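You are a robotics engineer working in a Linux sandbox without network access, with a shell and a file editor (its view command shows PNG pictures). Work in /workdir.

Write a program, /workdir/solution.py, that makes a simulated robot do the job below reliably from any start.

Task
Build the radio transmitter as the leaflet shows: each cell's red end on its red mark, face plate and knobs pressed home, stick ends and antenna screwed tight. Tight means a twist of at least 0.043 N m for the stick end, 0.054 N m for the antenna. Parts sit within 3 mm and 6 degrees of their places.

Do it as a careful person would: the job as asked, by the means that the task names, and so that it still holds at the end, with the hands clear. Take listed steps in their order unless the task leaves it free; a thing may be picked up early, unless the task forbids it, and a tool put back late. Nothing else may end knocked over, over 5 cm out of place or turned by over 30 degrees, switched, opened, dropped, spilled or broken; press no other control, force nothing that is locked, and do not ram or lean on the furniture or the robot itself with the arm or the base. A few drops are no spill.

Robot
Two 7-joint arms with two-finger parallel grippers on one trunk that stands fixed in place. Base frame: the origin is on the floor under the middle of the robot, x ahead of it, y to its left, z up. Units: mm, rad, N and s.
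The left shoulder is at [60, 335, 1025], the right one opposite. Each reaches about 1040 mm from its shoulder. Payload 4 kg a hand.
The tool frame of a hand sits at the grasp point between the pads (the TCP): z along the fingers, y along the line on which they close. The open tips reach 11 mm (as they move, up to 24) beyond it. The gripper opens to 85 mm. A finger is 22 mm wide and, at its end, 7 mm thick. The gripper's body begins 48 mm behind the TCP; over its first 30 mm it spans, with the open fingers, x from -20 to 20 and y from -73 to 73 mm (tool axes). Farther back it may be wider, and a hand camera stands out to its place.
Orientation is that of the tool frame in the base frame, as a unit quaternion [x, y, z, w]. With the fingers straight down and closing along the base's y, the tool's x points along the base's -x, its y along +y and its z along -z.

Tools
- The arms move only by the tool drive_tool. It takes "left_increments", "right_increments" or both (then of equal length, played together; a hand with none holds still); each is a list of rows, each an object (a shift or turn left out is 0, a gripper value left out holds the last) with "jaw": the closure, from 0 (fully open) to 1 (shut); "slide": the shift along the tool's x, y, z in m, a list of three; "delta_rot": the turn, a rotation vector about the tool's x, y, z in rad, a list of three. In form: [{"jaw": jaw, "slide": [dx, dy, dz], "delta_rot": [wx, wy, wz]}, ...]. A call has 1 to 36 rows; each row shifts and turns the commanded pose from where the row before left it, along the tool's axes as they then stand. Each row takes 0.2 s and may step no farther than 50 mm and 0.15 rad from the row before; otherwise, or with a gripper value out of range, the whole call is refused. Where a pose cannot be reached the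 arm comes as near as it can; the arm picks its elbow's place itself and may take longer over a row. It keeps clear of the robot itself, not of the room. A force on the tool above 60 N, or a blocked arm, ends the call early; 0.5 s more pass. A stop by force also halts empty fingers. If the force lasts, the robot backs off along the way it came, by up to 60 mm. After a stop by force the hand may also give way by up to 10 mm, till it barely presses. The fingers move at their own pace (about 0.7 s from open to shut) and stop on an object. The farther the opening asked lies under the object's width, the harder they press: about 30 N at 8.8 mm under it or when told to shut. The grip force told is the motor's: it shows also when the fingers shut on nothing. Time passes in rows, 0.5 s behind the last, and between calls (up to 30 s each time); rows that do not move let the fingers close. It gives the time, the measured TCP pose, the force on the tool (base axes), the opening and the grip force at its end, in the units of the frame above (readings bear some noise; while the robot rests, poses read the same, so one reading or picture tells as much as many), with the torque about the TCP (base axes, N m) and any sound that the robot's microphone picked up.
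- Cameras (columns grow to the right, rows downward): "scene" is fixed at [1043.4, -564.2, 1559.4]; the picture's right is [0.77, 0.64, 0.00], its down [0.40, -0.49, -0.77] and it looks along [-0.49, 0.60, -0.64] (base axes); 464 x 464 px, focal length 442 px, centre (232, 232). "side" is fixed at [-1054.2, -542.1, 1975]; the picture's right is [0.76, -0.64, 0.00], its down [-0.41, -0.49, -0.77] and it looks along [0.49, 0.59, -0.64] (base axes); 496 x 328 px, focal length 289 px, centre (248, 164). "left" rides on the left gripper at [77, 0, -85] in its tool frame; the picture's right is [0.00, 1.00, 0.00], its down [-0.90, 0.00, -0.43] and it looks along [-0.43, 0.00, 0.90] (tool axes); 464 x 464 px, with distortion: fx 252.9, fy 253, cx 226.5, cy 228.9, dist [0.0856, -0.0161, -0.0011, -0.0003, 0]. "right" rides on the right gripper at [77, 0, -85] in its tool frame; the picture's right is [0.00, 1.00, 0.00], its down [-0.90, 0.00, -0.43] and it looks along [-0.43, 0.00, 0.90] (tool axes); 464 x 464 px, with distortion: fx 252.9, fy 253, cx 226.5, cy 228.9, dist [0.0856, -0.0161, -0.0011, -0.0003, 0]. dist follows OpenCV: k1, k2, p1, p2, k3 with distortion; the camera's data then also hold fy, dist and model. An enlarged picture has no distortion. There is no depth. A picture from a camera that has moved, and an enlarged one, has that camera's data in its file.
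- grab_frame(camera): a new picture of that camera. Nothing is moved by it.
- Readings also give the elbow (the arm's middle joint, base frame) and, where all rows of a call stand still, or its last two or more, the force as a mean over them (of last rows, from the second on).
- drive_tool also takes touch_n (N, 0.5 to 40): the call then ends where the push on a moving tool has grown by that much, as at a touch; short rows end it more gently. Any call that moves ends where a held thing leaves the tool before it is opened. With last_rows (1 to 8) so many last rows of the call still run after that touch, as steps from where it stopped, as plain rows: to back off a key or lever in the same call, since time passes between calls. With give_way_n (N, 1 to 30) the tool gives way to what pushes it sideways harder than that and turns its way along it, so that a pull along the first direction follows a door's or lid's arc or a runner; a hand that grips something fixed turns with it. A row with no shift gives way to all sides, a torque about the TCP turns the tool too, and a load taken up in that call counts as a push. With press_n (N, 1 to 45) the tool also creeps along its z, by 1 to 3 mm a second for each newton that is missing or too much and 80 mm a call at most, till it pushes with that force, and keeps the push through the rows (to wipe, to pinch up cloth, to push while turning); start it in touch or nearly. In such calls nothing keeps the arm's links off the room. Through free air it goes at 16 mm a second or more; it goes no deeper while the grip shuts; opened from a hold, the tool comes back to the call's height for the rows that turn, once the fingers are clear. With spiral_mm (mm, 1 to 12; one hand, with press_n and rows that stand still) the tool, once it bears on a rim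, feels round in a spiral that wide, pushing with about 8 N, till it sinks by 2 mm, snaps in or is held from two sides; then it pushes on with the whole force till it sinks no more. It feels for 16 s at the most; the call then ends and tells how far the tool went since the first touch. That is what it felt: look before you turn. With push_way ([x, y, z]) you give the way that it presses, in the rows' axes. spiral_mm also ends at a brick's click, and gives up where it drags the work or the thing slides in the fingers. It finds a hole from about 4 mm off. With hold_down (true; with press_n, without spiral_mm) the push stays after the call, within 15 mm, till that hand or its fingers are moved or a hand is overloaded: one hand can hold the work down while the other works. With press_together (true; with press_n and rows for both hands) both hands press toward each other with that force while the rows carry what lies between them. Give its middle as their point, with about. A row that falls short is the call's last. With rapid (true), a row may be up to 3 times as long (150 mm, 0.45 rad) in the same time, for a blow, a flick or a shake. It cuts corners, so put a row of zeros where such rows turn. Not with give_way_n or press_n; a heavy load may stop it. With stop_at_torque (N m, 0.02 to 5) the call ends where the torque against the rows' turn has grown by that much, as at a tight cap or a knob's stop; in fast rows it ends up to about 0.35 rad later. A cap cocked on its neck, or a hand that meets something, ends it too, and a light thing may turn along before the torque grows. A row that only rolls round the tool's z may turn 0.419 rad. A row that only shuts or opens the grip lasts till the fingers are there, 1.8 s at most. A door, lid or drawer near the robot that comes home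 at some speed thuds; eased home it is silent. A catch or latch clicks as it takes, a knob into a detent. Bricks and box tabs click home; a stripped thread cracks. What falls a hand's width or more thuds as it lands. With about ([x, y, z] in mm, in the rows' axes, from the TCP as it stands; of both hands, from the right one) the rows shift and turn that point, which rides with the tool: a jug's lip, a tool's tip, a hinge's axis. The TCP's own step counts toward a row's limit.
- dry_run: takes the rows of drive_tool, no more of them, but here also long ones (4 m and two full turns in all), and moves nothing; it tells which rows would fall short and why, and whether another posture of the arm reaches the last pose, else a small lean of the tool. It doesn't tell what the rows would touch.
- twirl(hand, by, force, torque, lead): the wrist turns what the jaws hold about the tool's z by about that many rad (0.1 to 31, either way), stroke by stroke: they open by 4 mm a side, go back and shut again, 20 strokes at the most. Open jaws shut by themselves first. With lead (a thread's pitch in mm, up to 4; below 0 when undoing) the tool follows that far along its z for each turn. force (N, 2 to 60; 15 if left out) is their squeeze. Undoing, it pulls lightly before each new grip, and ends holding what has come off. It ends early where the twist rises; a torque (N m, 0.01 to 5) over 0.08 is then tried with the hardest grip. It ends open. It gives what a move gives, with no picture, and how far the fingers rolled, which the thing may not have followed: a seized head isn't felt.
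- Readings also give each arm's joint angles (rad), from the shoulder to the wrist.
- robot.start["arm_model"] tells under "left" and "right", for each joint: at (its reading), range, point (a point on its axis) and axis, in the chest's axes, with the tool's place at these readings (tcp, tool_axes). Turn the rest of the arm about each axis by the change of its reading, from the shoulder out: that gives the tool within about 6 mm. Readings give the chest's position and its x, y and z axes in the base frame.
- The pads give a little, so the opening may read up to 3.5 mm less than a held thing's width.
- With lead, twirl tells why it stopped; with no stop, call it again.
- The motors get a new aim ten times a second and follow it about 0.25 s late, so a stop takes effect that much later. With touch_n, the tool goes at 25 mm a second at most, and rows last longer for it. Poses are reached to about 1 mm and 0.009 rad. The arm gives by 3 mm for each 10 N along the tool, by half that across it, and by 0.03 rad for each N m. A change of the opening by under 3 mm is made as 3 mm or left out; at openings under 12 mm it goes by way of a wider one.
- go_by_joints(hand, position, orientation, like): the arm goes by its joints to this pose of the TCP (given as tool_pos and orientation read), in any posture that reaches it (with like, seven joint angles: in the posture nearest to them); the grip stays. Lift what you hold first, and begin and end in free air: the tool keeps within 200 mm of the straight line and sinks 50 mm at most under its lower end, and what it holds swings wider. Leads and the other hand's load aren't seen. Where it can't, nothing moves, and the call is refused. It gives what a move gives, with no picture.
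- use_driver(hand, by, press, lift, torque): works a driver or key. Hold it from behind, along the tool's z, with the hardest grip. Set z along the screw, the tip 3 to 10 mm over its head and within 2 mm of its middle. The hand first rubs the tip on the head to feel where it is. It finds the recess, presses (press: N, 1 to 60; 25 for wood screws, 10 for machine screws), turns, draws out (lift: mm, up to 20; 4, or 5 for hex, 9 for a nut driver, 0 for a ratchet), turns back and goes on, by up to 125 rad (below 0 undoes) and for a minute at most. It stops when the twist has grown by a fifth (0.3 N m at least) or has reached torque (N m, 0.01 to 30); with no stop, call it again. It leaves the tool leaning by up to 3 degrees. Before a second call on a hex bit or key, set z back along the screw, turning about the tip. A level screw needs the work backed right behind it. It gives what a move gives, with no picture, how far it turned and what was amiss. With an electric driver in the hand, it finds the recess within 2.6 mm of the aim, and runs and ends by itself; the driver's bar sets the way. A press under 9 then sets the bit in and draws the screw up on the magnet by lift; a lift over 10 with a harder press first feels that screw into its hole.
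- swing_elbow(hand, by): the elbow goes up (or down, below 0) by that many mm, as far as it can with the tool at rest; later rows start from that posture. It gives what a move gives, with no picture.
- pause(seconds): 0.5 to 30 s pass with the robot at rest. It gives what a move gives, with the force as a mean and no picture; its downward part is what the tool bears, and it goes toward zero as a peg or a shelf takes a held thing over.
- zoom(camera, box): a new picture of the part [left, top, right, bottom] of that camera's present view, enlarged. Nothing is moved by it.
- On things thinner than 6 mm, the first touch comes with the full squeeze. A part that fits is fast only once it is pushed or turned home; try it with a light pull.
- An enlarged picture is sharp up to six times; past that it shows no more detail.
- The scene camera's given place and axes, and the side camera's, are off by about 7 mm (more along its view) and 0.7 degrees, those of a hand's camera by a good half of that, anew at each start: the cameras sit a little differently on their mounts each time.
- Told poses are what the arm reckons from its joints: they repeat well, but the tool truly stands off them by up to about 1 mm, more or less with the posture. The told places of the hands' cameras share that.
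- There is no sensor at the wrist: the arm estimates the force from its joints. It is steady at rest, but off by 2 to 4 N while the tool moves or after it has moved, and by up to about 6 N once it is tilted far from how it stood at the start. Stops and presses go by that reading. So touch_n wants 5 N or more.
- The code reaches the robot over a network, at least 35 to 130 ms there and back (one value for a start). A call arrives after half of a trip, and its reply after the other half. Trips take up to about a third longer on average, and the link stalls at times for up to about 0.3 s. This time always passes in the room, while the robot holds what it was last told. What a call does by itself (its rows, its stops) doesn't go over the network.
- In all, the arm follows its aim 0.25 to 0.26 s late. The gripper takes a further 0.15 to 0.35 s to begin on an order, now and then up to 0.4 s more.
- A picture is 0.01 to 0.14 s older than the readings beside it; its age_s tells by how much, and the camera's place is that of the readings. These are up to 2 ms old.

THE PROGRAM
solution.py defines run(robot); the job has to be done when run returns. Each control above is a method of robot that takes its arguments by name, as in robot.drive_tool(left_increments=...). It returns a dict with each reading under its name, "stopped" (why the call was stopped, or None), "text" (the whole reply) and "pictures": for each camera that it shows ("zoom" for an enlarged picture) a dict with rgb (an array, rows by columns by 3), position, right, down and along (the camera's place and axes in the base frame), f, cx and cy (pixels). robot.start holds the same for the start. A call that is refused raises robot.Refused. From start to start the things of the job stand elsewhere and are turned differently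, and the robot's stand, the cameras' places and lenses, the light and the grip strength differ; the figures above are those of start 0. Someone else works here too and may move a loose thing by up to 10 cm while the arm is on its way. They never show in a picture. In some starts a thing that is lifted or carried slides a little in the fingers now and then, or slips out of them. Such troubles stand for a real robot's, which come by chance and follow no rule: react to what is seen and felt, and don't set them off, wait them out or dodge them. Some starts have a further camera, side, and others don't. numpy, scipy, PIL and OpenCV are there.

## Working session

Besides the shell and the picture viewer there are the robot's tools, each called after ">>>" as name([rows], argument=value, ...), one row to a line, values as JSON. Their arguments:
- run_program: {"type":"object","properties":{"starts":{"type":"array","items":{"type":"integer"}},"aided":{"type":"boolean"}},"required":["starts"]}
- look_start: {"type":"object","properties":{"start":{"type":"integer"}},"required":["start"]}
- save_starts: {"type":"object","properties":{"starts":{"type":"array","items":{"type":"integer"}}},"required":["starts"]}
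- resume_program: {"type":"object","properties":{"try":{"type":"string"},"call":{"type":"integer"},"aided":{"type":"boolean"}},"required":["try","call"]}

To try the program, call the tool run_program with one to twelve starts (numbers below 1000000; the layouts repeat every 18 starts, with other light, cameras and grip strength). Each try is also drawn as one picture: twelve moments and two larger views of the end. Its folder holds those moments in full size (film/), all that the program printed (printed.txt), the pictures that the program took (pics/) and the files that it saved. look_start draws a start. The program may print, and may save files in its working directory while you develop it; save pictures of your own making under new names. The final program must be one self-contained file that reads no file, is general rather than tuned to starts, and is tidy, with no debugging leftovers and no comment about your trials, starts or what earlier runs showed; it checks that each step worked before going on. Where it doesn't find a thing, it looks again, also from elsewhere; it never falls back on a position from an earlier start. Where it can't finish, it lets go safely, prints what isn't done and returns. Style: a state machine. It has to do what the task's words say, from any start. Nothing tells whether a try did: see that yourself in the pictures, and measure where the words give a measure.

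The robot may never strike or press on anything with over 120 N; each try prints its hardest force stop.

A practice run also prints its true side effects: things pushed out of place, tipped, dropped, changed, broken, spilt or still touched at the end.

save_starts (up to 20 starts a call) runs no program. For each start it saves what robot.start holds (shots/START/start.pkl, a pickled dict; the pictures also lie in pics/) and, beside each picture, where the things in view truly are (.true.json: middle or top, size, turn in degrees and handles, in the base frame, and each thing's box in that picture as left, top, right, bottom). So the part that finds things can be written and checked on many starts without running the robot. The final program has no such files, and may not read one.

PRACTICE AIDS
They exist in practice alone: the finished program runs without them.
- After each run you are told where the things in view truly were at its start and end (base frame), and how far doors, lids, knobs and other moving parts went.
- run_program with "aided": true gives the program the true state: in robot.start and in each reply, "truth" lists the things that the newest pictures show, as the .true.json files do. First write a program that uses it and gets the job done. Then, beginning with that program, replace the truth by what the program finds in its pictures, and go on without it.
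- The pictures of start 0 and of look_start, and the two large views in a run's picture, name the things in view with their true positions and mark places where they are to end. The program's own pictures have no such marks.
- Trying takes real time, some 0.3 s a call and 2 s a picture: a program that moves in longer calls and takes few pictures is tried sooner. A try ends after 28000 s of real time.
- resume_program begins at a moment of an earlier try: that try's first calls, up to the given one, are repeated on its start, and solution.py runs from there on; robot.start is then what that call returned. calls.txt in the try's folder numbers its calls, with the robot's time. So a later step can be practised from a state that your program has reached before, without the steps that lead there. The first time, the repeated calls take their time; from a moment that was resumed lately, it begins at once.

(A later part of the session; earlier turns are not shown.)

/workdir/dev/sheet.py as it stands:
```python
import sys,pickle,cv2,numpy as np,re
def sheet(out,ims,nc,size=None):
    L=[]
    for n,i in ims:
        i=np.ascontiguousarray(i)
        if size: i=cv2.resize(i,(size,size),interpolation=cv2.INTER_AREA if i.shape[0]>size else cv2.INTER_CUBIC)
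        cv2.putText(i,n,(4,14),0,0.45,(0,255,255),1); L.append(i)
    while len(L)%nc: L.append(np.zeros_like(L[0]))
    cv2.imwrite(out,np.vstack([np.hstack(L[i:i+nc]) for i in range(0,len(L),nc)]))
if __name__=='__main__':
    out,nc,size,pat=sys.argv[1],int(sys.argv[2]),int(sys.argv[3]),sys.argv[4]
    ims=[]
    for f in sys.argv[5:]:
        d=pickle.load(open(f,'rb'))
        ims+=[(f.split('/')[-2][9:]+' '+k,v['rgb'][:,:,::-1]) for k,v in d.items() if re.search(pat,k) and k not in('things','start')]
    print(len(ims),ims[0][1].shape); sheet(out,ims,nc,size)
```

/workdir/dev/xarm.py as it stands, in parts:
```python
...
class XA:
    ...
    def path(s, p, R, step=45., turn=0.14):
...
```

View /workdir/v/a.png

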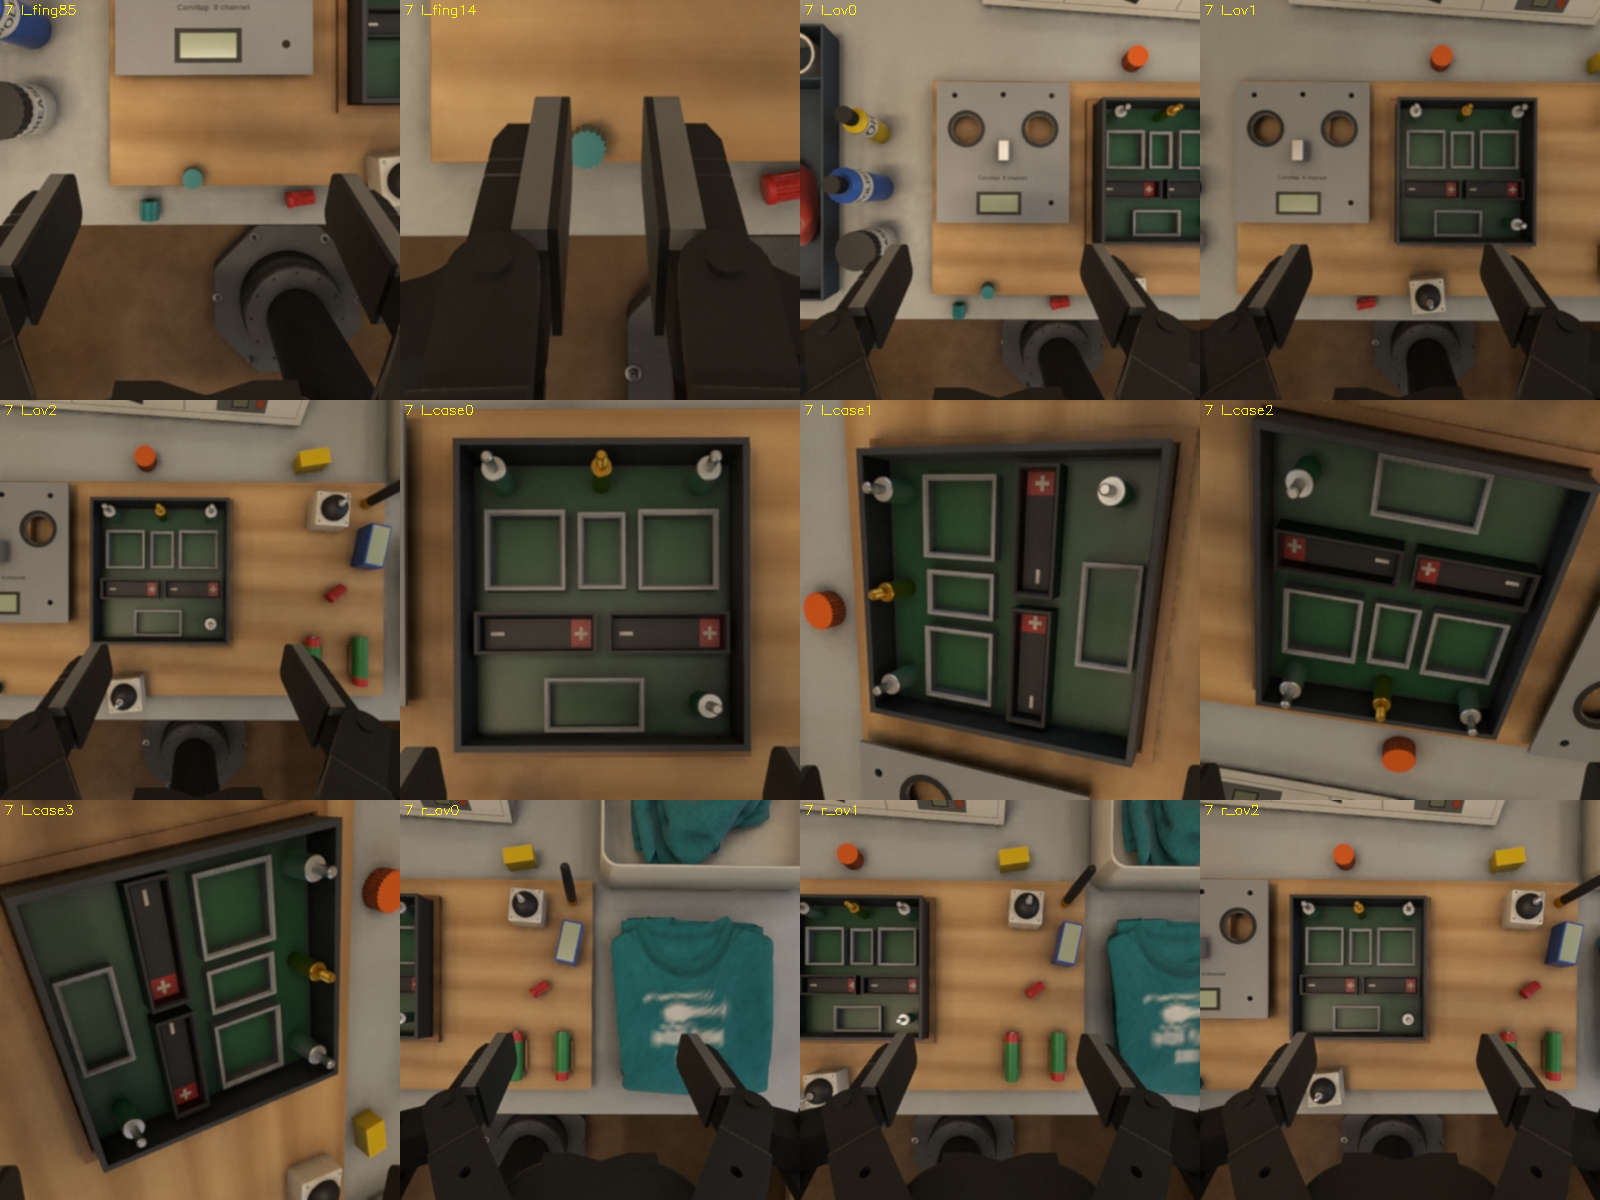

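View /workdir/v/b.png

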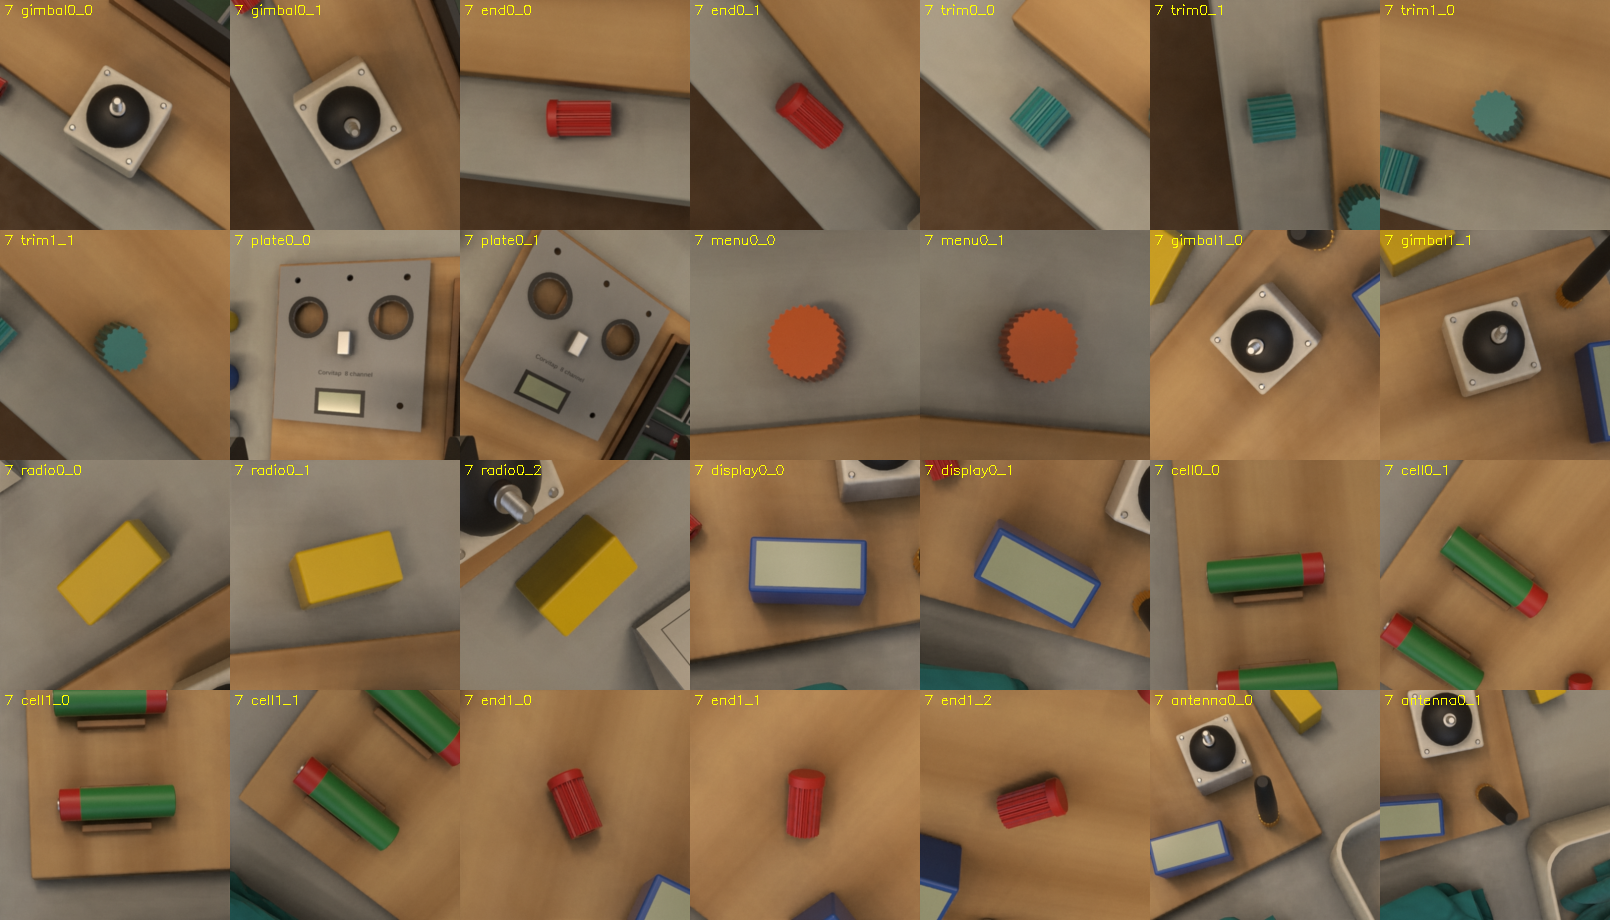

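View /workdir/v/c.png

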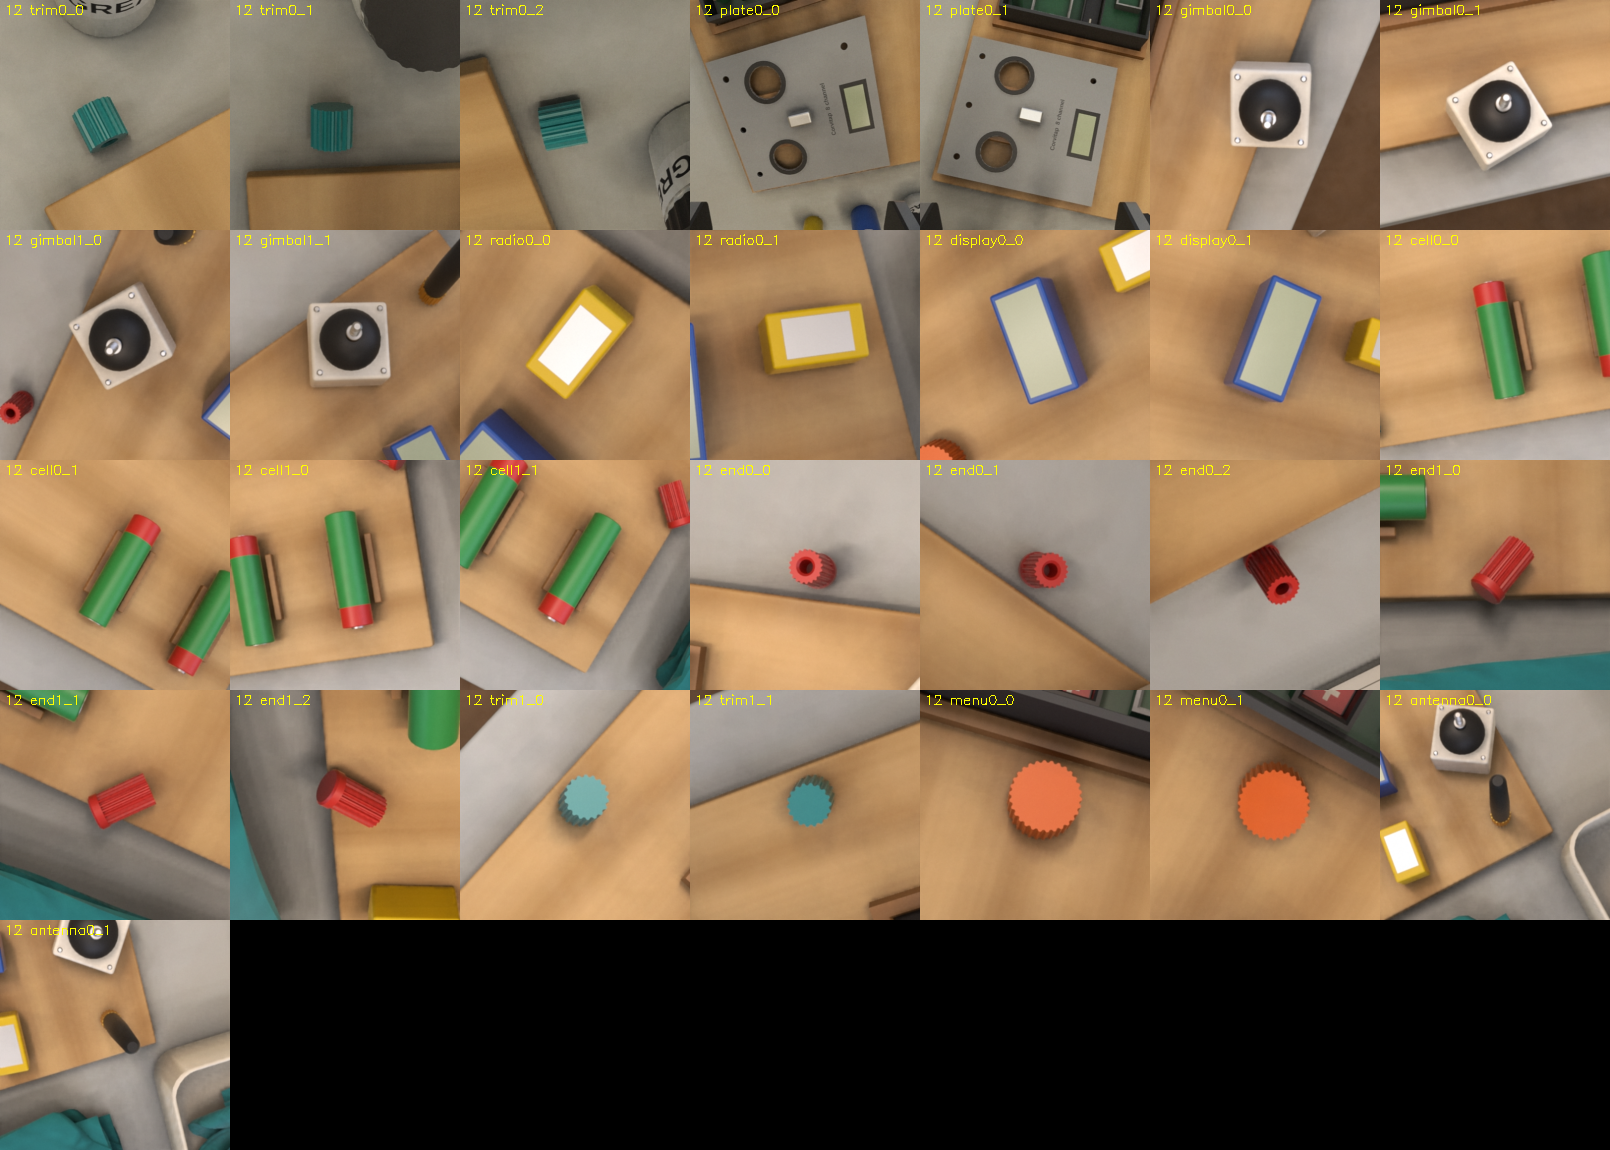

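```bash
cd /workdir; python - <<'EOF'
import re
cur=None
for l in open('v/all.txt'):
    if l.startswith('=='): print(); print(l.split()[1],end=': '); continue
    m=re.match(r'\s+(.*?) \[(.*?)\] \[(.*?)\] (\S+) (\S+) \[(.*?)\]',l)
    n=m[1]; c=[int(float(x)) for x in m[2].split(',')]; t=int(m[5])
    if any(k in n for k in('display','radio','gimbal','knob','stick end')):
        k=n.split()[0] if 'stick' not in n else n.split()[1]
        print(f"{k[:3]}({c[0]},{c[1]},{c[2]}{','+str(t)+'°' if t else ''})",end=' ')
    if 'plate' in n: print('Y0=%d'%(c[1]-205),end=' ')
EOF
```

```text
0: dis(689,-192,765) Y0=-5 men(565,22,760) rad(705,-270,762) end(609,-127,759,86°) end(660,-277,759,86°) gim(528,-151,778) gim(765,-220,778) tri(534,237,760) tri(597,191,760) 
1: dis(699,-144,765) Y0=45 men(533,108,760) rad(726,-208,762) end(533,-118,759,86°) end(565,0,759,86°) gim(736,-82,778) gim(806,-167,778) tri(529,323,760) tri(592,187,760) 
2: dis(700,-115,765) Y0=45 men(521,-2,760) rad(632,-189,762) end(564,-64,759,85°) end(801,-140,759,87°) gim(708,-202,778) gim(830,-77,774,16°) tri(528,197,760) tri(537,368,748,90°) 
3: dis(700,-115,765) Y0=45 men(556,32,760) rad(688,-192,762) end(582,-85,759,86°) end(634,-241,759,86°) gim(792,-119,778) gim(835,2,773,14°) tri(565,252,760) tri(575,340,760) 
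4: dis(658,-117,765) Y0=45 men(545,186,760) rad(652,-187,762) end(588,204,759,87°) end(833,-159,747,87°) gim(574,-102,778) gim(765,-170,778) tri(522,332,760) tri(523,278,760) 
5: dis(699,-149,765) Y0=45 men(543,161,760) rad(638,-140,762) end(558,4,759,87°) end(632,-211,759,87°) gim(497,48,772,21°) gim(806,-178,778) tri(541,270,760) tri(570,355,748) 
6: dis(637,-163,765) Y0=45 men(554,101,760) rad(737,-213,762) end(701,-170,759,87°) end(747,-115,759,87°) gim(580,-105,778) gim(835,-152,772,18°) tri(532,342,760) tri(549,193,760) 
7: dis(719,-225,765) Y0=45 men(842,70,748) rad(839,-155,751,90°) end(507,170,747,85°) end(660,-184,759,87°) gim(530,90,778) gim(765,-170,778) tri(497,309,748,90°) tri(530,269,760) 
8: dis(700,-115,765) Y0=45 men(542,150,760) rad(638,-233,762) end(623,-100,759,87°) end(802,-158,759,87°) gim(710,-212,778) gim(830,-22,774,16°) tri(534,37,760) tri(572,328,760) 
9: dis(700,-115,765) Y0=45 men(530,-63,760) rad(659,-219,762) end(507,32,752,180°) end(699,-177,759,87°) gim(752,-160,778) gim(832,33,773,16°) tri(528,295,760) tri(556,123,760) 
10: dis(700,-115,765) Y0=45 men(531,168,760) rad(636,-123,762) end(652,-203,759,86°) end(856,-29,747,87°) gim(558,-59,778) gim(781,-140,778) tri(510,351,748) 
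11: dis(700,-160,765) Y0=45 men(557,81,760) rad(718,-118,762) end(540,-39,759,87°) end(605,-120,759,85°) gim(765,-170,778) gim(839,60,772,19°) tri(535,318,760) tri(557,283,760) 
12: dis(696,-256,765) Y0=-55 men(666,-171,760) rad(705,-320,762) end(633,-346,759,87°) end(822,-191,752,180°) gim(522,-43,778) gim(782,-265,778) tri(533,-155,760) tri(558,265,748,90°) 
13: dis(700,-165,765) Y0=-5 men(560,-107,760) rad(668,-261,762) end(549,114,759,87°) end(651,-217,759,87°) gim(765,-220,778) gim(835,-126,773,14°) tri(494,262,748,87°) tri(503,202,748,90°) 
14: dis(700,-165,765) Y0=-5 men(530,10,760) rad(705,-270,762) end(537,150,759,86°) end(806,-174,759,85°) gim(550,-74,778) gim(643,-244,778) tri(529,236,760) tri(588,112,760) 
15: dis(700,-137,765) Y0=45 men(545,224,760) rad(704,-197,762) end(594,159,759,87°) end(643,-192,759,87°) gim(765,-170,778) gim(838,21,772,19°) tri(521,169,760) tri(550,297,760) 
16: dis(700,-115,765) Y0=45 men(526,53,760) rad(638,-139,762) end(593,184,759,87°) end(694,-174,759,87°) gim(802,-169,778) gim(830,88,774,17°) tri(543,227,760) tri(560,327,760) 
17: dis(700,-65,765) Y0=95 men(526,100,760) rad(705,-170,762) end(589,-37,759,87°) end(657,-158,759,87°) gim(503,42,774,20°) gim(794,-75,778) tri(548,205,760) tri(589,383,760) 
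```

>>> run_program(starts=[20,21,23,24,26,27,29,31], aided=true)

```text
start 20: the program ran to its end; ended at 157 s after 106 calls; force stops 0; side effects: none; picture: runs/018_start20/film.png
truly, at the start (base frame, mm): stick gimbal middle [830.0, -77.0, 774.0], turned 131.0 degrees; stick gimbal middle [708.0, -202.0, 778.0], turned 155.0 degrees; radio module middle [632.0, -189.0, 762.0], turned 174.0 degrees; display module middle [700.0, -115.0, 765.0], turned -93.0 degrees; round cell middle [570.0, -154.0, 761.0], turned 0.0 degrees; round cell middle [570.0, -216.0, 761.0], turned -180.0 degrees; stick end middle [564.0, -64.0, 759.0], turned 66.0 degrees; stick end middle [801.0, -140.0, 759.0], turned 26.0 degrees; trim knob middle [537.0, 368.0, 748.0], turned 0.0 degrees; trim knob middle [528.0, 197.0, 760.0], turned 60.0 degrees; face plate middle [710.0, 250.0, 774.0], turned -90.0 degrees; menu knob middle [521.0, -2.0, 760.0], turned 96.0 degrees; antenna middle [780.0, -227.0, 796.0], turned -90.0 degrees; folded teal t-shirt middle [638.0, -385.0, 771.0], turned -89.0 degrees; folded teal t-shirt middle [647.0, -392.0, 750.0], turned -91.0 degrees; transmitter case middle [685.0, 45.0, 775.0], turned -90.0 degrees
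truly, at the end (base frame, mm): stick gimbal middle [830.0, -77.0, 774.0], turned 131.0 degrees; stick gimbal middle [708.0, -202.0, 778.0], turned 155.0 degrees; radio module middle [632.0, -189.0, 762.0], turned 174.0 degrees; display module middle [700.0, -115.0, 765.0], turned -93.0 degrees; round cell middle [570.0, -154.0, 761.0], turned 0.0 degrees; round cell middle [570.0, -216.0, 761.0], turned -180.0 degrees; stick end middle [564.0, -64.0, 759.0], turned 66.0 degrees; stick end middle [801.0, -140.0, 759.0], turned 26.0 degrees; trim knob middle [528.0, 197.0, 760.0], turned 60.0 degrees; face plate middle [710.0, 250.0, 774.0], turned -90.0 degrees; menu knob middle [521.0, -2.0, 760.0], turned 96.0 degrees; antenna middle [780.0, -227.0, 796.0], turned -90.0 degrees; gear grease jar middle [590.0, 420.0, 769.0], turned -90.0 degrees; folded teal t-shirt middle [638.0, -385.0, 771.0], turned -89.0 degrees; canopy polish bottle middle [665.0, 420.0, 789.0], turned -90.0 degrees; folded teal t-shirt middle [647.0, -392.0, 750.0], turned -91.0 degrees

start 21: the program ran to its end; ended at 148 s after 106 calls; force stops 0; side effects: none; picture: runs/018_start21/film.png
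truly, at the start (base frame, mm): stick gimbal middle [835.0, 2.0, 773.0], turned 49.0 degrees; stick gimbal middle [792.0, -119.0, 778.0], turned 35.0 degrees; radio module middle [688.0, -192.0, 762.0], turned 41.0 degrees; display module middle [700.0, -115.0, 765.0], turned -93.0 degrees; round cell middle [570.0, -154.0, 761.0], turned 0.0 degrees; round cell middle [570.0, -216.0, 761.0], turned -180.0 degrees; stick end middle [582.0, -85.0, 759.0], turned -114.0 degrees; stick end middle [634.0, -241.0, 759.0], turned -17.0 degrees; trim knob middle [575.0, 340.0, 760.0], turned -30.0 degrees; trim knob middle [565.0, 252.0, 760.0], turned -90.0 degrees; face plate middle [710.0, 250.0, 774.0], turned -90.0 degrees; menu knob middle [556.0, 32.0, 760.0], turned 169.0 degrees; antenna middle [780.0, -227.0, 796.0], turned -90.0 degrees; transmitter case middle [685.0, 45.0, 775.0], turned -90.0 degrees; transmitter building board middle [665.0, 45.0, 752.0], turned -90.0 degrees; gear grease jar middle [590.0, 420.0, 769.0], turned -90.0 degrees
truly, at the end (base frame, mm): stick gimbal middle [835.0, 2.0, 773.0], turned 49.0 degrees; stick gimbal middle [792.0, -119.0, 778.0], turned 35.0 degrees; radio module middle [688.0, -192.0, 762.0], turned 41.0 degrees; display module middle [700.0, -115.0, 765.0], turned -93.0 degrees; round cell middle [570.0, -154.0, 761.0], turned 0.0 degrees; round cell middle [570.0, -216.0, 761.0], turned -180.0 degrees; stick end middle [582.0, -85.0, 759.0], turned -114.0 degrees; stick end middle [634.0, -241.0, 759.0], turned -17.0 degrees; trim knob middle [575.0, 340.0, 760.0], turned -30.0 degrees; trim knob middle [565.0, 252.0, 760.0], turned -90.0 degrees; face plate middle [710.0, 250.0, 774.0], turned -90.0 degrees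; menu knob middle [556.0, 32.0, 760.0], turned 169.0 degrees; antenna middle [780.0, -227.0, 796.0], turned -90.0 degrees; gear grease jar middle [590.0, 420.0, 769.0], turned -90.0 degrees; folded teal t-shirt middle [638.0, -385.0, 771.0], turned -89.0 degrees; canopy polish bottle middle [665.0, 420.0, 789.0], turned -90.0 degrees

start 23: the program ran to its end; ended at 152 s after 106 calls; force stops 0; side effects: none; picture: runs/018_start23/film.png
truly, at the start (base frame, mm): stick gimbal middle [497.0, 48.0, 772.0], turned 95.0 degrees; stick gimbal middle [806.0, -178.0, 778.0], turned 4.0 degrees; radio module middle [638.0, -140.0, 762.0], turned -16.0 degrees; display module middle [699.0, -149.0, 765.0], turned -99.0 degrees; round cell middle [570.0, -154.0, 761.0], turned 0.0 degrees; round cell middle [570.0, -216.0, 761.0], turned -180.0 degrees; stick end middle [558.0, 4.0, 759.0], turned 164.0 degrees; stick end middle [632.0, -211.0, 759.0], turned -173.0 degrees; trim knob middle [570.0, 355.0, 748.0], turned -159.0 degrees; trim knob middle [541.0, 270.0, 760.0], turned 139.0 degrees; face plate middle [710.0, 250.0, 774.0], turned -90.0 degrees; menu knob middle [543.0, 161.0, 760.0], turned 158.0 degrees; antenna middle [780.0, -227.0, 796.0], turned -90.0 degrees; gear grease jar middle [590.0, 420.0, 769.0], turned -90.0 degrees; folded teal t-shirt middle [638.0, -385.0, 771.0], turned -89.0 degrees; transmitter building board middle [665.0, 45.0, 752.0], turned -90.0 degrees
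truly, at the end (base frame, mm): stick gimbal middle [497.0, 48.0, 772.0], turned 95.0 degrees; stick gimbal middle [806.0, -178.0, 778.0], turned 4.0 degrees; radio module middle [638.0, -140.0, 762.0], turned -16.0 degrees; display module middle [699.0, -149.0, 765.0], turned -99.0 degrees; round cell middle [570.0, -154.0, 761.0], turned 0.0 degrees; round cell middle [570.0, -216.0, 761.0], turned -180.0 degrees; stick end middle [558.0, 4.0, 759.0], turned 164.0 degrees; stick end middle [632.0, -211.0, 759.0], turned -173.0 degrees; trim knob middle [541.0, 270.0, 760.0], turned 139.0 degrees; face plate middle [710.0, 250.0, 774.0], turned -90.0 degrees; menu knob middle [543.0, 161.0, 760.0], turned 158.0 degrees; antenna middle [780.0, -227.0, 796.0], turned -90.0 degrees; gear grease jar middle [590.0, 420.0, 769.0], turned -90.0 degrees; folded teal t-shirt middle [638.0, -385.0, 771.0], turned -89.0 degrees; canopy polish bottle middle [665.0, 420.0, 789.0], turned -90.0 degrees; folded teal t-shirt middle [647.0, -392.0, 750.0], turned -91.0 degrees

start 24: the program ran to its end; ended at 146 s after 106 calls; force stops 0; side effects: none; picture: runs/018_start24/film.png
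truly, at the start (base frame, mm): stick gimbal middle [580.0, -105.0, 778.0], turned 80.0 degrees; stick gimbal middle [835.0, -152.0, 772.0], turned 2.0 degrees; radio module middle [737.0, -213.0, 762.0], turned 101.0 degrees; display module middle [637.0, -163.0, 765.0], turned -102.0 degrees; round cell middle [570.0, -154.0, 761.0], turned 0.0 degrees; round cell middle [570.0, -216.0, 761.0], turned -180.0 degrees; stick end middle [747.0, -115.0, 759.0], turned -13.0 degrees; stick end middle [701.0, -170.0, 759.0], turned 168.0 degrees; trim knob middle [532.0, 342.0, 760.0], turned -135.0 degrees; trim knob middle [549.0, 193.0, 760.0], turned -35.0 degrees; face plate middle [710.0, 250.0, 774.0], turned -90.0 degrees; menu knob middle [554.0, 101.0, 760.0], turned -177.0 degrees; antenna middle [780.0, -227.0, 796.0], turned -90.0 degrees; transmitter building board middle [665.0, 45.0, 752.0], turned -90.0 degrees; transmitter case middle [685.0, 45.0, 775.0], turned -90.0 degrees; gear grease jar middle [590.0, 420.0, 769.0], turned -90.0 degrees
truly, at the end (base frame, mm): stick gimbal middle [580.0, -105.0, 778.0], turned 80.0 degrees; stick gimbal middle [835.0, -152.0, 772.0], turned 2.0 degrees; radio module middle [737.0, -213.0, 762.0], turned 101.0 degrees; display module middle [637.0, -163.0, 765.0], turned -102.0 degrees; round cell middle [570.0, -154.0, 761.0], turned 0.0 degrees; round cell middle [570.0, -216.0, 761.0], turned -180.0 degrees; stick end middle [747.0, -115.0, 759.0], turned -13.0 degrees; stick end middle [701.0, -170.0, 759.0], turned 168.0 degrees; trim knob middle [549.0, 193.0, 760.0], turned -35.0 degrees; face plate middle [710.0, 250.0, 774.0], turned -90.0 degrees; menu knob middle [554.0, 101.0, 760.0], turned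 -177.0 degrees; antenna middle [780.0, -227.0, 796.0], turned -90.0 degrees; gear grease jar middle [590.0, 420.0, 769.0], turned -90.0 degrees; folded teal t-shirt middle [638.0, -385.0, 771.0], turned -89.0 degrees; canopy polish bottle middle [665.0, 420.0, 789.0], turned -90.0 degrees; folded teal t-shirt middle [647.0, -392.0, 750.0], turned -91.0 degrees

start 26: the program ran to its end; ended at 163 s after 106 calls; force stops 0; side effects: none; picture: runs/018_start26/film.png
truly, at the start (base frame, mm): stick gimbal middle [830.0, -22.0, 774.0], turned 137.0 degrees; stick gimbal middle [710.0, -212.0, 778.0], turned -76.0 degrees; radio module middle [638.0, -233.0, 762.0], turned 133.0 degrees; display module middle [700.0, -115.0, 765.0], turned -93.0 degrees; round cell middle [570.0, -154.0, 761.0], turned 0.0 degrees; round cell middle [570.0, -216.0, 761.0], turned -180.0 degrees; stick end middle [623.0, -100.0, 759.0], turned -34.0 degrees; stick end middle [802.0, -158.0, 759.0], turned 6.0 degrees; trim knob middle [572.0, 328.0, 760.0], turned -180.0 degrees; trim knob middle [534.0, 37.0, 760.0], turned 29.0 degrees; face plate middle [710.0, 250.0, 774.0], turned -90.0 degrees; menu knob middle [542.0, 150.0, 760.0], turned 174.0 degrees; antenna middle [780.0, -227.0, 796.0], turned -90.0 degrees; transmitter building board middle [665.0, 45.0, 752.0], turned -90.0 degrees; transmitter case middle [685.0, 45.0, 775.0], turned -90.0 degrees; folded teal t-shirt middle [638.0, -385.0, 771.0], turned -89.0 degrees
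truly, at the end (base frame, mm): stick gimbal middle [830.0, -22.0, 774.0], turned 137.0 degrees; stick gimbal middle [710.0, -212.0, 778.0], turned -76.0 degrees; radio module middle [638.0, -233.0, 762.0], turned 133.0 degrees; display module middle [700.0, -115.0, 765.0], turned -93.0 degrees; round cell middle [570.0, -154.0, 761.0], turned 0.0 degrees; round cell middle [570.0, -216.0, 761.0], turned -180.0 degrees; stick end middle [623.0, -100.0, 759.0], turned -34.0 degrees; stick end middle [802.0, -158.0, 759.0], turned 6.0 degrees; trim knob middle [534.0, 37.0, 760.0], turned 29.0 degrees; face plate middle [710.0, 250.0, 774.0], turned -90.0 degrees; antenna middle [780.0, -227.0, 796.0], turned -90.0 degrees; gear grease jar middle [590.0, 420.0, 769.0], turned -90.0 degrees; folded teal t-shirt middle [638.0, -385.0, 771.0], turned -89.0 degrees; canopy polish bottle middle [665.0, 420.0, 789.0], turned -90.0 degrees; folded teal t-shirt middle [647.0, -392.0, 750.0], turned -91.0 degrees; bearing oil bottle middle [740.0, 420.0, 780.0], turned -90.0 degrees

start 27: the program ran to its end; ended at 160 s after 106 calls; force stops 0; side effects: none; picture: runs/018_start27/film.png
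truly, at the start (base frame, mm): stick gimbal middle [832.0, 33.0, 773.0], turned -143.0 degrees; stick gimbal middle [752.0, -160.0, 778.0], turned 1.0 degrees; radio module middle [659.0, -219.0, 762.0], turned -68.0 degrees; display module middle [700.0, -115.0, 765.0], turned -93.0 degrees; round cell middle [570.0, -154.0, 761.0], turned 0.0 degrees; round cell middle [570.0, -216.0, 761.0], turned -180.0 degrees; stick end middle [507.0, 32.0, 752.0], turned -96.0 degrees; stick end middle [699.0, -177.0, 759.0], turned -96.0 degrees; trim knob middle [528.0, 295.0, 760.0], turned 80.0 degrees; trim knob middle [556.0, 123.0, 760.0], turned 170.0 degrees; face plate middle [710.0, 250.0, 774.0], turned -90.0 degrees; menu knob middle [530.0, -63.0, 760.0], turned 17.0 degrees; antenna middle [780.0, -227.0, 796.0], turned -90.0 degrees; gear grease jar middle [590.0, 420.0, 769.0], turned -90.0 degrees; canopy polish bottle middle [665.0, 420.0, 789.0], turned -90.0 degrees; transmitter building board middle [665.0, 45.0, 752.0], turned -90.0 degrees
truly, at the end (base frame, mm): stick gimbal middle [832.0, 33.0, 773.0], turned -143.0 degrees; stick gimbal middle [752.0, -160.0, 778.0], turned 1.0 degrees; radio module middle [659.0, -219.0, 762.0], turned -68.0 degrees; display module middle [700.0, -115.0, 765.0], turned -93.0 degrees; round cell middle [570.0, -154.0, 761.0], turned 0.0 degrees; round cell middle [570.0, -216.0, 761.0], turned -180.0 degrees; stick end middle [507.0, 32.0, 752.0], turned -96.0 degrees; stick end middle [699.0, -177.0, 759.0], turned -96.0 degrees; trim knob middle [528.0, 295.0, 760.0], turned 80.0 degrees; trim knob middle [556.0, 123.0, 760.0], turned 170.0 degrees; face plate middle [710.0, 250.0, 774.0], turned -90.0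 degrees; menu knob middle [530.0, -63.0, 760.0], turned 17.0 degrees; antenna middle [780.0, -227.0, 796.0], turned -90.0 degrees; gear grease jar middle [590.0, 420.0, 769.0], turned -90.0 degrees; folded teal t-shirt middle [638.0, -385.0, 771.0], turned -89.0 degrees; canopy polish bottle middle [665.0, 420.0, 789.0], turned -90.0 degrees

start 29: the program ran to its end; ended at 144 s after 102 calls; force stops 0; side effects: none; picture: runs/018_start29/film.png
truly, at the start (base frame, mm): stick gimbal middle [839.0, 60.0, 772.0], turned 16.0 degrees; stick gimbal middle [765.0, -170.0, 778.0], turned -94.0 degrees; radio module middle [718.0, -118.0, 762.0], turned 95.0 degrees; display module middle [700.0, -160.0, 765.0], turned 176.0 degrees; round cell middle [570.0, -154.0, 761.0], turned 0.0 degrees; round cell middle [570.0, -216.0, 761.0], turned -180.0 degrees; stick end middle [540.0, -39.0, 759.0], turned -38.0 degrees; stick end middle [605.0, -120.0, 759.0], turned -124.0 degrees; trim knob middle [535.0, 318.0, 760.0], turned -173.0 degrees; trim knob middle [557.0, 283.0, 760.0], turned 158.0 degrees; face plate middle [710.0, 250.0, 774.0], turned -90.0 degrees; menu knob middle [557.0, 81.0, 760.0], turned 52.0 degrees; antenna middle [780.0, -227.0, 796.0], turned -90.0 degrees; transmitter building board middle [665.0, 45.0, 752.0], turned -90.0 degrees; transmitter case middle [685.0, 45.0, 775.0], turned -90.0 degrees; gear grease jar middle [590.0, 420.0, 769.0], turned -90.0 degrees
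truly, at the end (base frame, mm): stick gimbal middle [839.0, 60.0, 772.0], turned 16.0 degrees; stick gimbal middle [765.0, -170.0, 778.0], turned -94.0 degrees; radio module middle [718.0, -118.0, 762.0], turned 95.0 degrees; display module middle [700.0, -160.0, 765.0], turned 176.0 degrees; round cell middle [570.0, -154.0, 761.0], turned 0.0 degrees; round cell middle [570.0, -216.0, 761.0], turned -180.0 degrees; stick end middle [540.0, -39.0, 759.0], turned -38.0 degrees; stick end middle [605.0, -120.0, 759.0], turned -124.0 degrees; trim knob middle [557.0, 283.0, 760.0], turned 158.0 degrees; face plate middle [710.0, 250.0, 774.0], turned -90.0 degrees; menu knob middle [557.0, 81.0, 760.0], turned 52.0 degrees; antenna middle [780.0, -227.0, 796.0], turned -90.0 degrees; gear grease jar middle [590.0, 420.0, 769.0], turned -90.0 degrees; folded teal t-shirt middle [638.0, -385.0, 771.0], turned -89.0 degrees; canopy polish bottle middle [665.0, 420.0, 789.0], turned -90.0 degrees; folded teal t-shirt middle [647.0, -392.0, 750.0], turned -91.0 degrees

start 31: the program ran to its end; ended at 157 s after 107 calls; force stops 0; side effects: none; picture: runs/018_start31/film.png
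truly, at the start (base frame, mm): stick gimbal middle [835.0, -126.0, 773.0], turned -142.0 degrees; stick gimbal middle [765.0, -220.0, 778.0], turned -94.0 degrees; radio module middle [668.0, -261.0, 762.0], turned -87.0 degrees; display module middle [700.0, -165.0, 765.0], turned -93.0 degrees; round cell middle [570.0, -204.0, 761.0], turned 0.0 degrees; round cell middle [570.0, -266.0, 761.0], turned -180.0 degrees; stick end middle [549.0, 114.0, 759.0], turned -21.0 degrees; stick end middle [651.0, -217.0, 759.0], turned 139.0 degrees; trim knob middle [494.0, 262.0, 748.0], turned 89.0 degrees; trim knob middle [503.0, 202.0, 748.0], turned 92.0 degrees; face plate middle [710.0, 200.0, 774.0], turned -90.0 degrees; menu knob middle [560.0, -107.0, 760.0], turned 157.0 degrees; antenna middle [780.0, -277.0, 796.0], turned -90.0 degrees; gear grease jar middle [590.0, 370.0, 769.0], turned -90.0 degrees; canopy polish bottle middle [665.0, 370.0, 789.0], turned -90.0 degrees; bearing oil bottle middle [740.0, 370.0, 780.0], turned -90.0 degrees
truly, at the end (base frame, mm): stick gimbal middle [835.0, -126.0, 773.0], turned -142.0 degrees; stick gimbal middle [765.0, -220.0, 778.0], turned -94.0 degrees; radio module middle [668.0, -261.0, 762.0], turned -87.0 degrees; display module middle [700.0, -165.0, 765.0], turned -93.0 degrees; round cell middle [570.0, -204.0, 761.0], turned 0.0 degrees; round cell middle [570.0, -266.0, 761.0], turned -180.0 degrees; stick end middle [549.0, 114.0, 759.0], turned -21.0 degrees; stick end middle [651.0, -217.0, 759.0], turned 139.0 degrees; trim knob middle [494.0, 262.0, 748.0], turned 89.0 degrees; trim knob middle [503.0, 202.0, 748.0], turned 92.0 degrees; face plate middle [710.0, 200.0, 774.0], turned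 -90.0 degrees; menu knob middle [560.0, -107.0, 760.0], turned 157.0 degrees; antenna middle [780.0, -277.0, 796.0], turned -90.0 degrees; gear grease jar middle [590.0, 370.0, 769.0], turned -90.0 degrees; folded teal t-shirt middle [638.0, -435.0, 771.0], turned -89.0 degrees; canopy polish bottle middle [665.0, 370.0, 789.0], turned -90.0 degrees
```

```bash
cd /workdir; python dev/sheet.py v/a.png 8 200 '(l_case0|r_case0|l_fing14|r_fing14)' runs/017_start*/data.pkl runs/018_start*/data.pkl;  python dev/sheet.py v/b.png 5 320 '(l_ov0|r_ov1)' runs/017_start*/data.pkl runs/018_start*/data.pkl
```

```text
40 (464, 464, 3)
20 (464, 464, 3)
```

View /workdir/v/a.png

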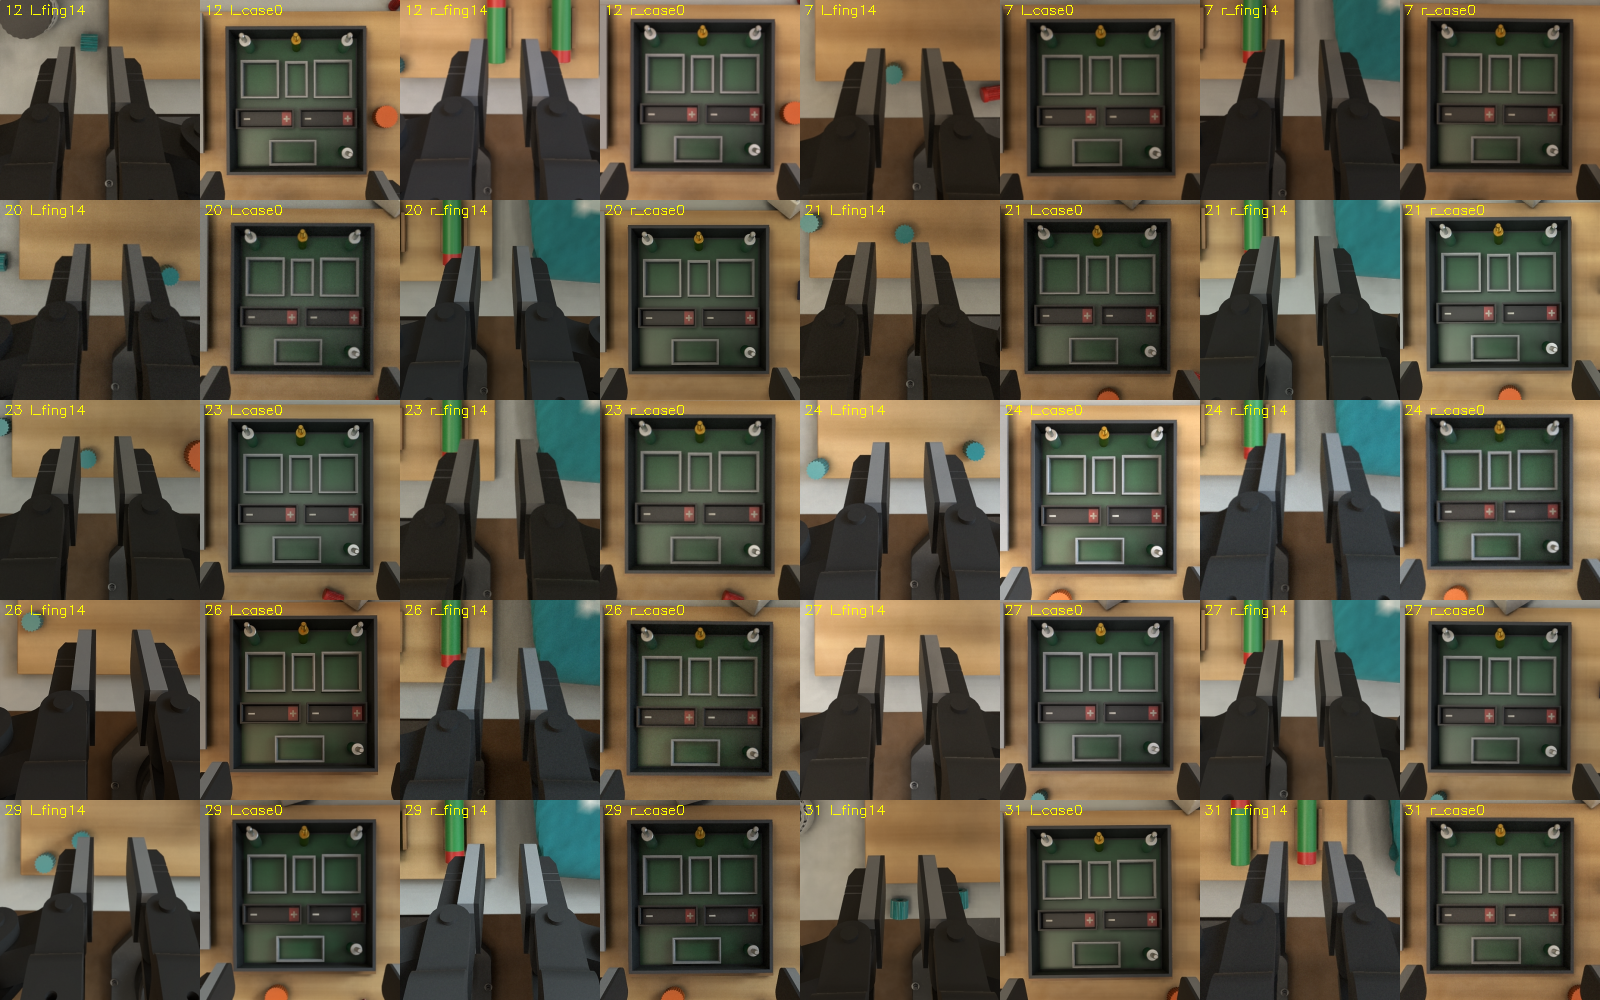

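View /workdir/v/b.png

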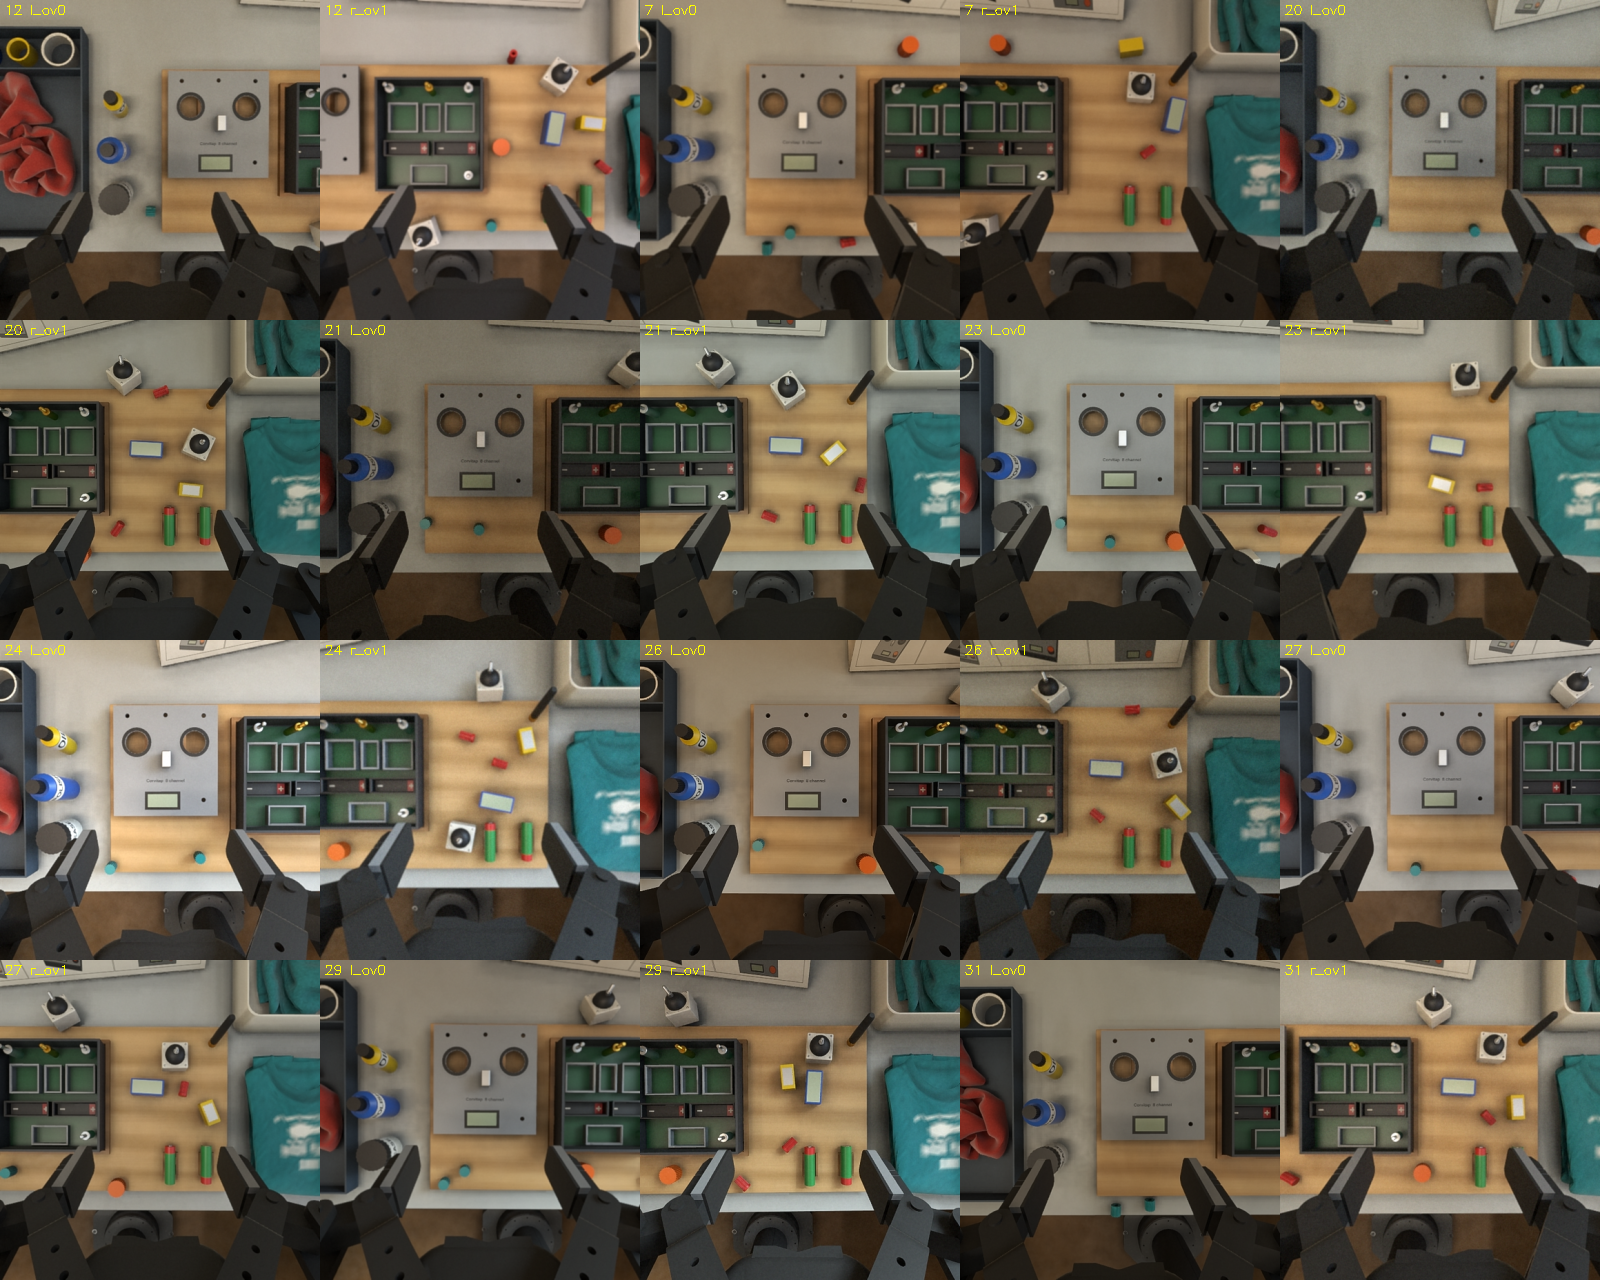

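```bash
cd /workdir; python - <<'EOF'
import pickle,cv2,numpy as np,sys
sys.path.insert(0,'dev')
from sheet import sheet
d=pickle.load(open('runs/018_start24/data.pkl','rb')); e=pickle.load(open('runs/018_start21/data.pkl','rb'))
g=lambda i:(255*(i/255.)**0.6).astype(np.uint8)[:,:,::-1]
sheet('v/a.png',[('24',g(d['l_fing14']['rgb'])),('21',g(e['l_fing14']['rgb'])),('24',g(d['l_fing85']['rgb'])),('21',g(e['l_case3']['rgb']))],2,700)
for k in ('l_ov0','l_ov1','l_case0','l_fing14','trim0_0'): print(k,d[k]['rgb'].mean((0,1)),d[k]['f'],d[k]['cx'],d[k]['cy'],d[k]['width'])
EOF
```

```text
l_ov0 [135.60174829 127.915795   116.10507859] 266.9 226.7 228.4 84.8
l_ov1 [129.33534761 120.23217802 106.16855399] 266.9 226.7 228.4 84.8
l_case0 [125.57460427 116.25503028  93.79224881] 508.3 231.8 298.3 84.8
l_fing14 [112.91773651 101.25482127  84.45871266] 726.1 226.2 16.7 14.4
trim0_0 [196.60028983 184.07136686 161.9511231 ] 1470.1 234.9 441.6 84.8
```

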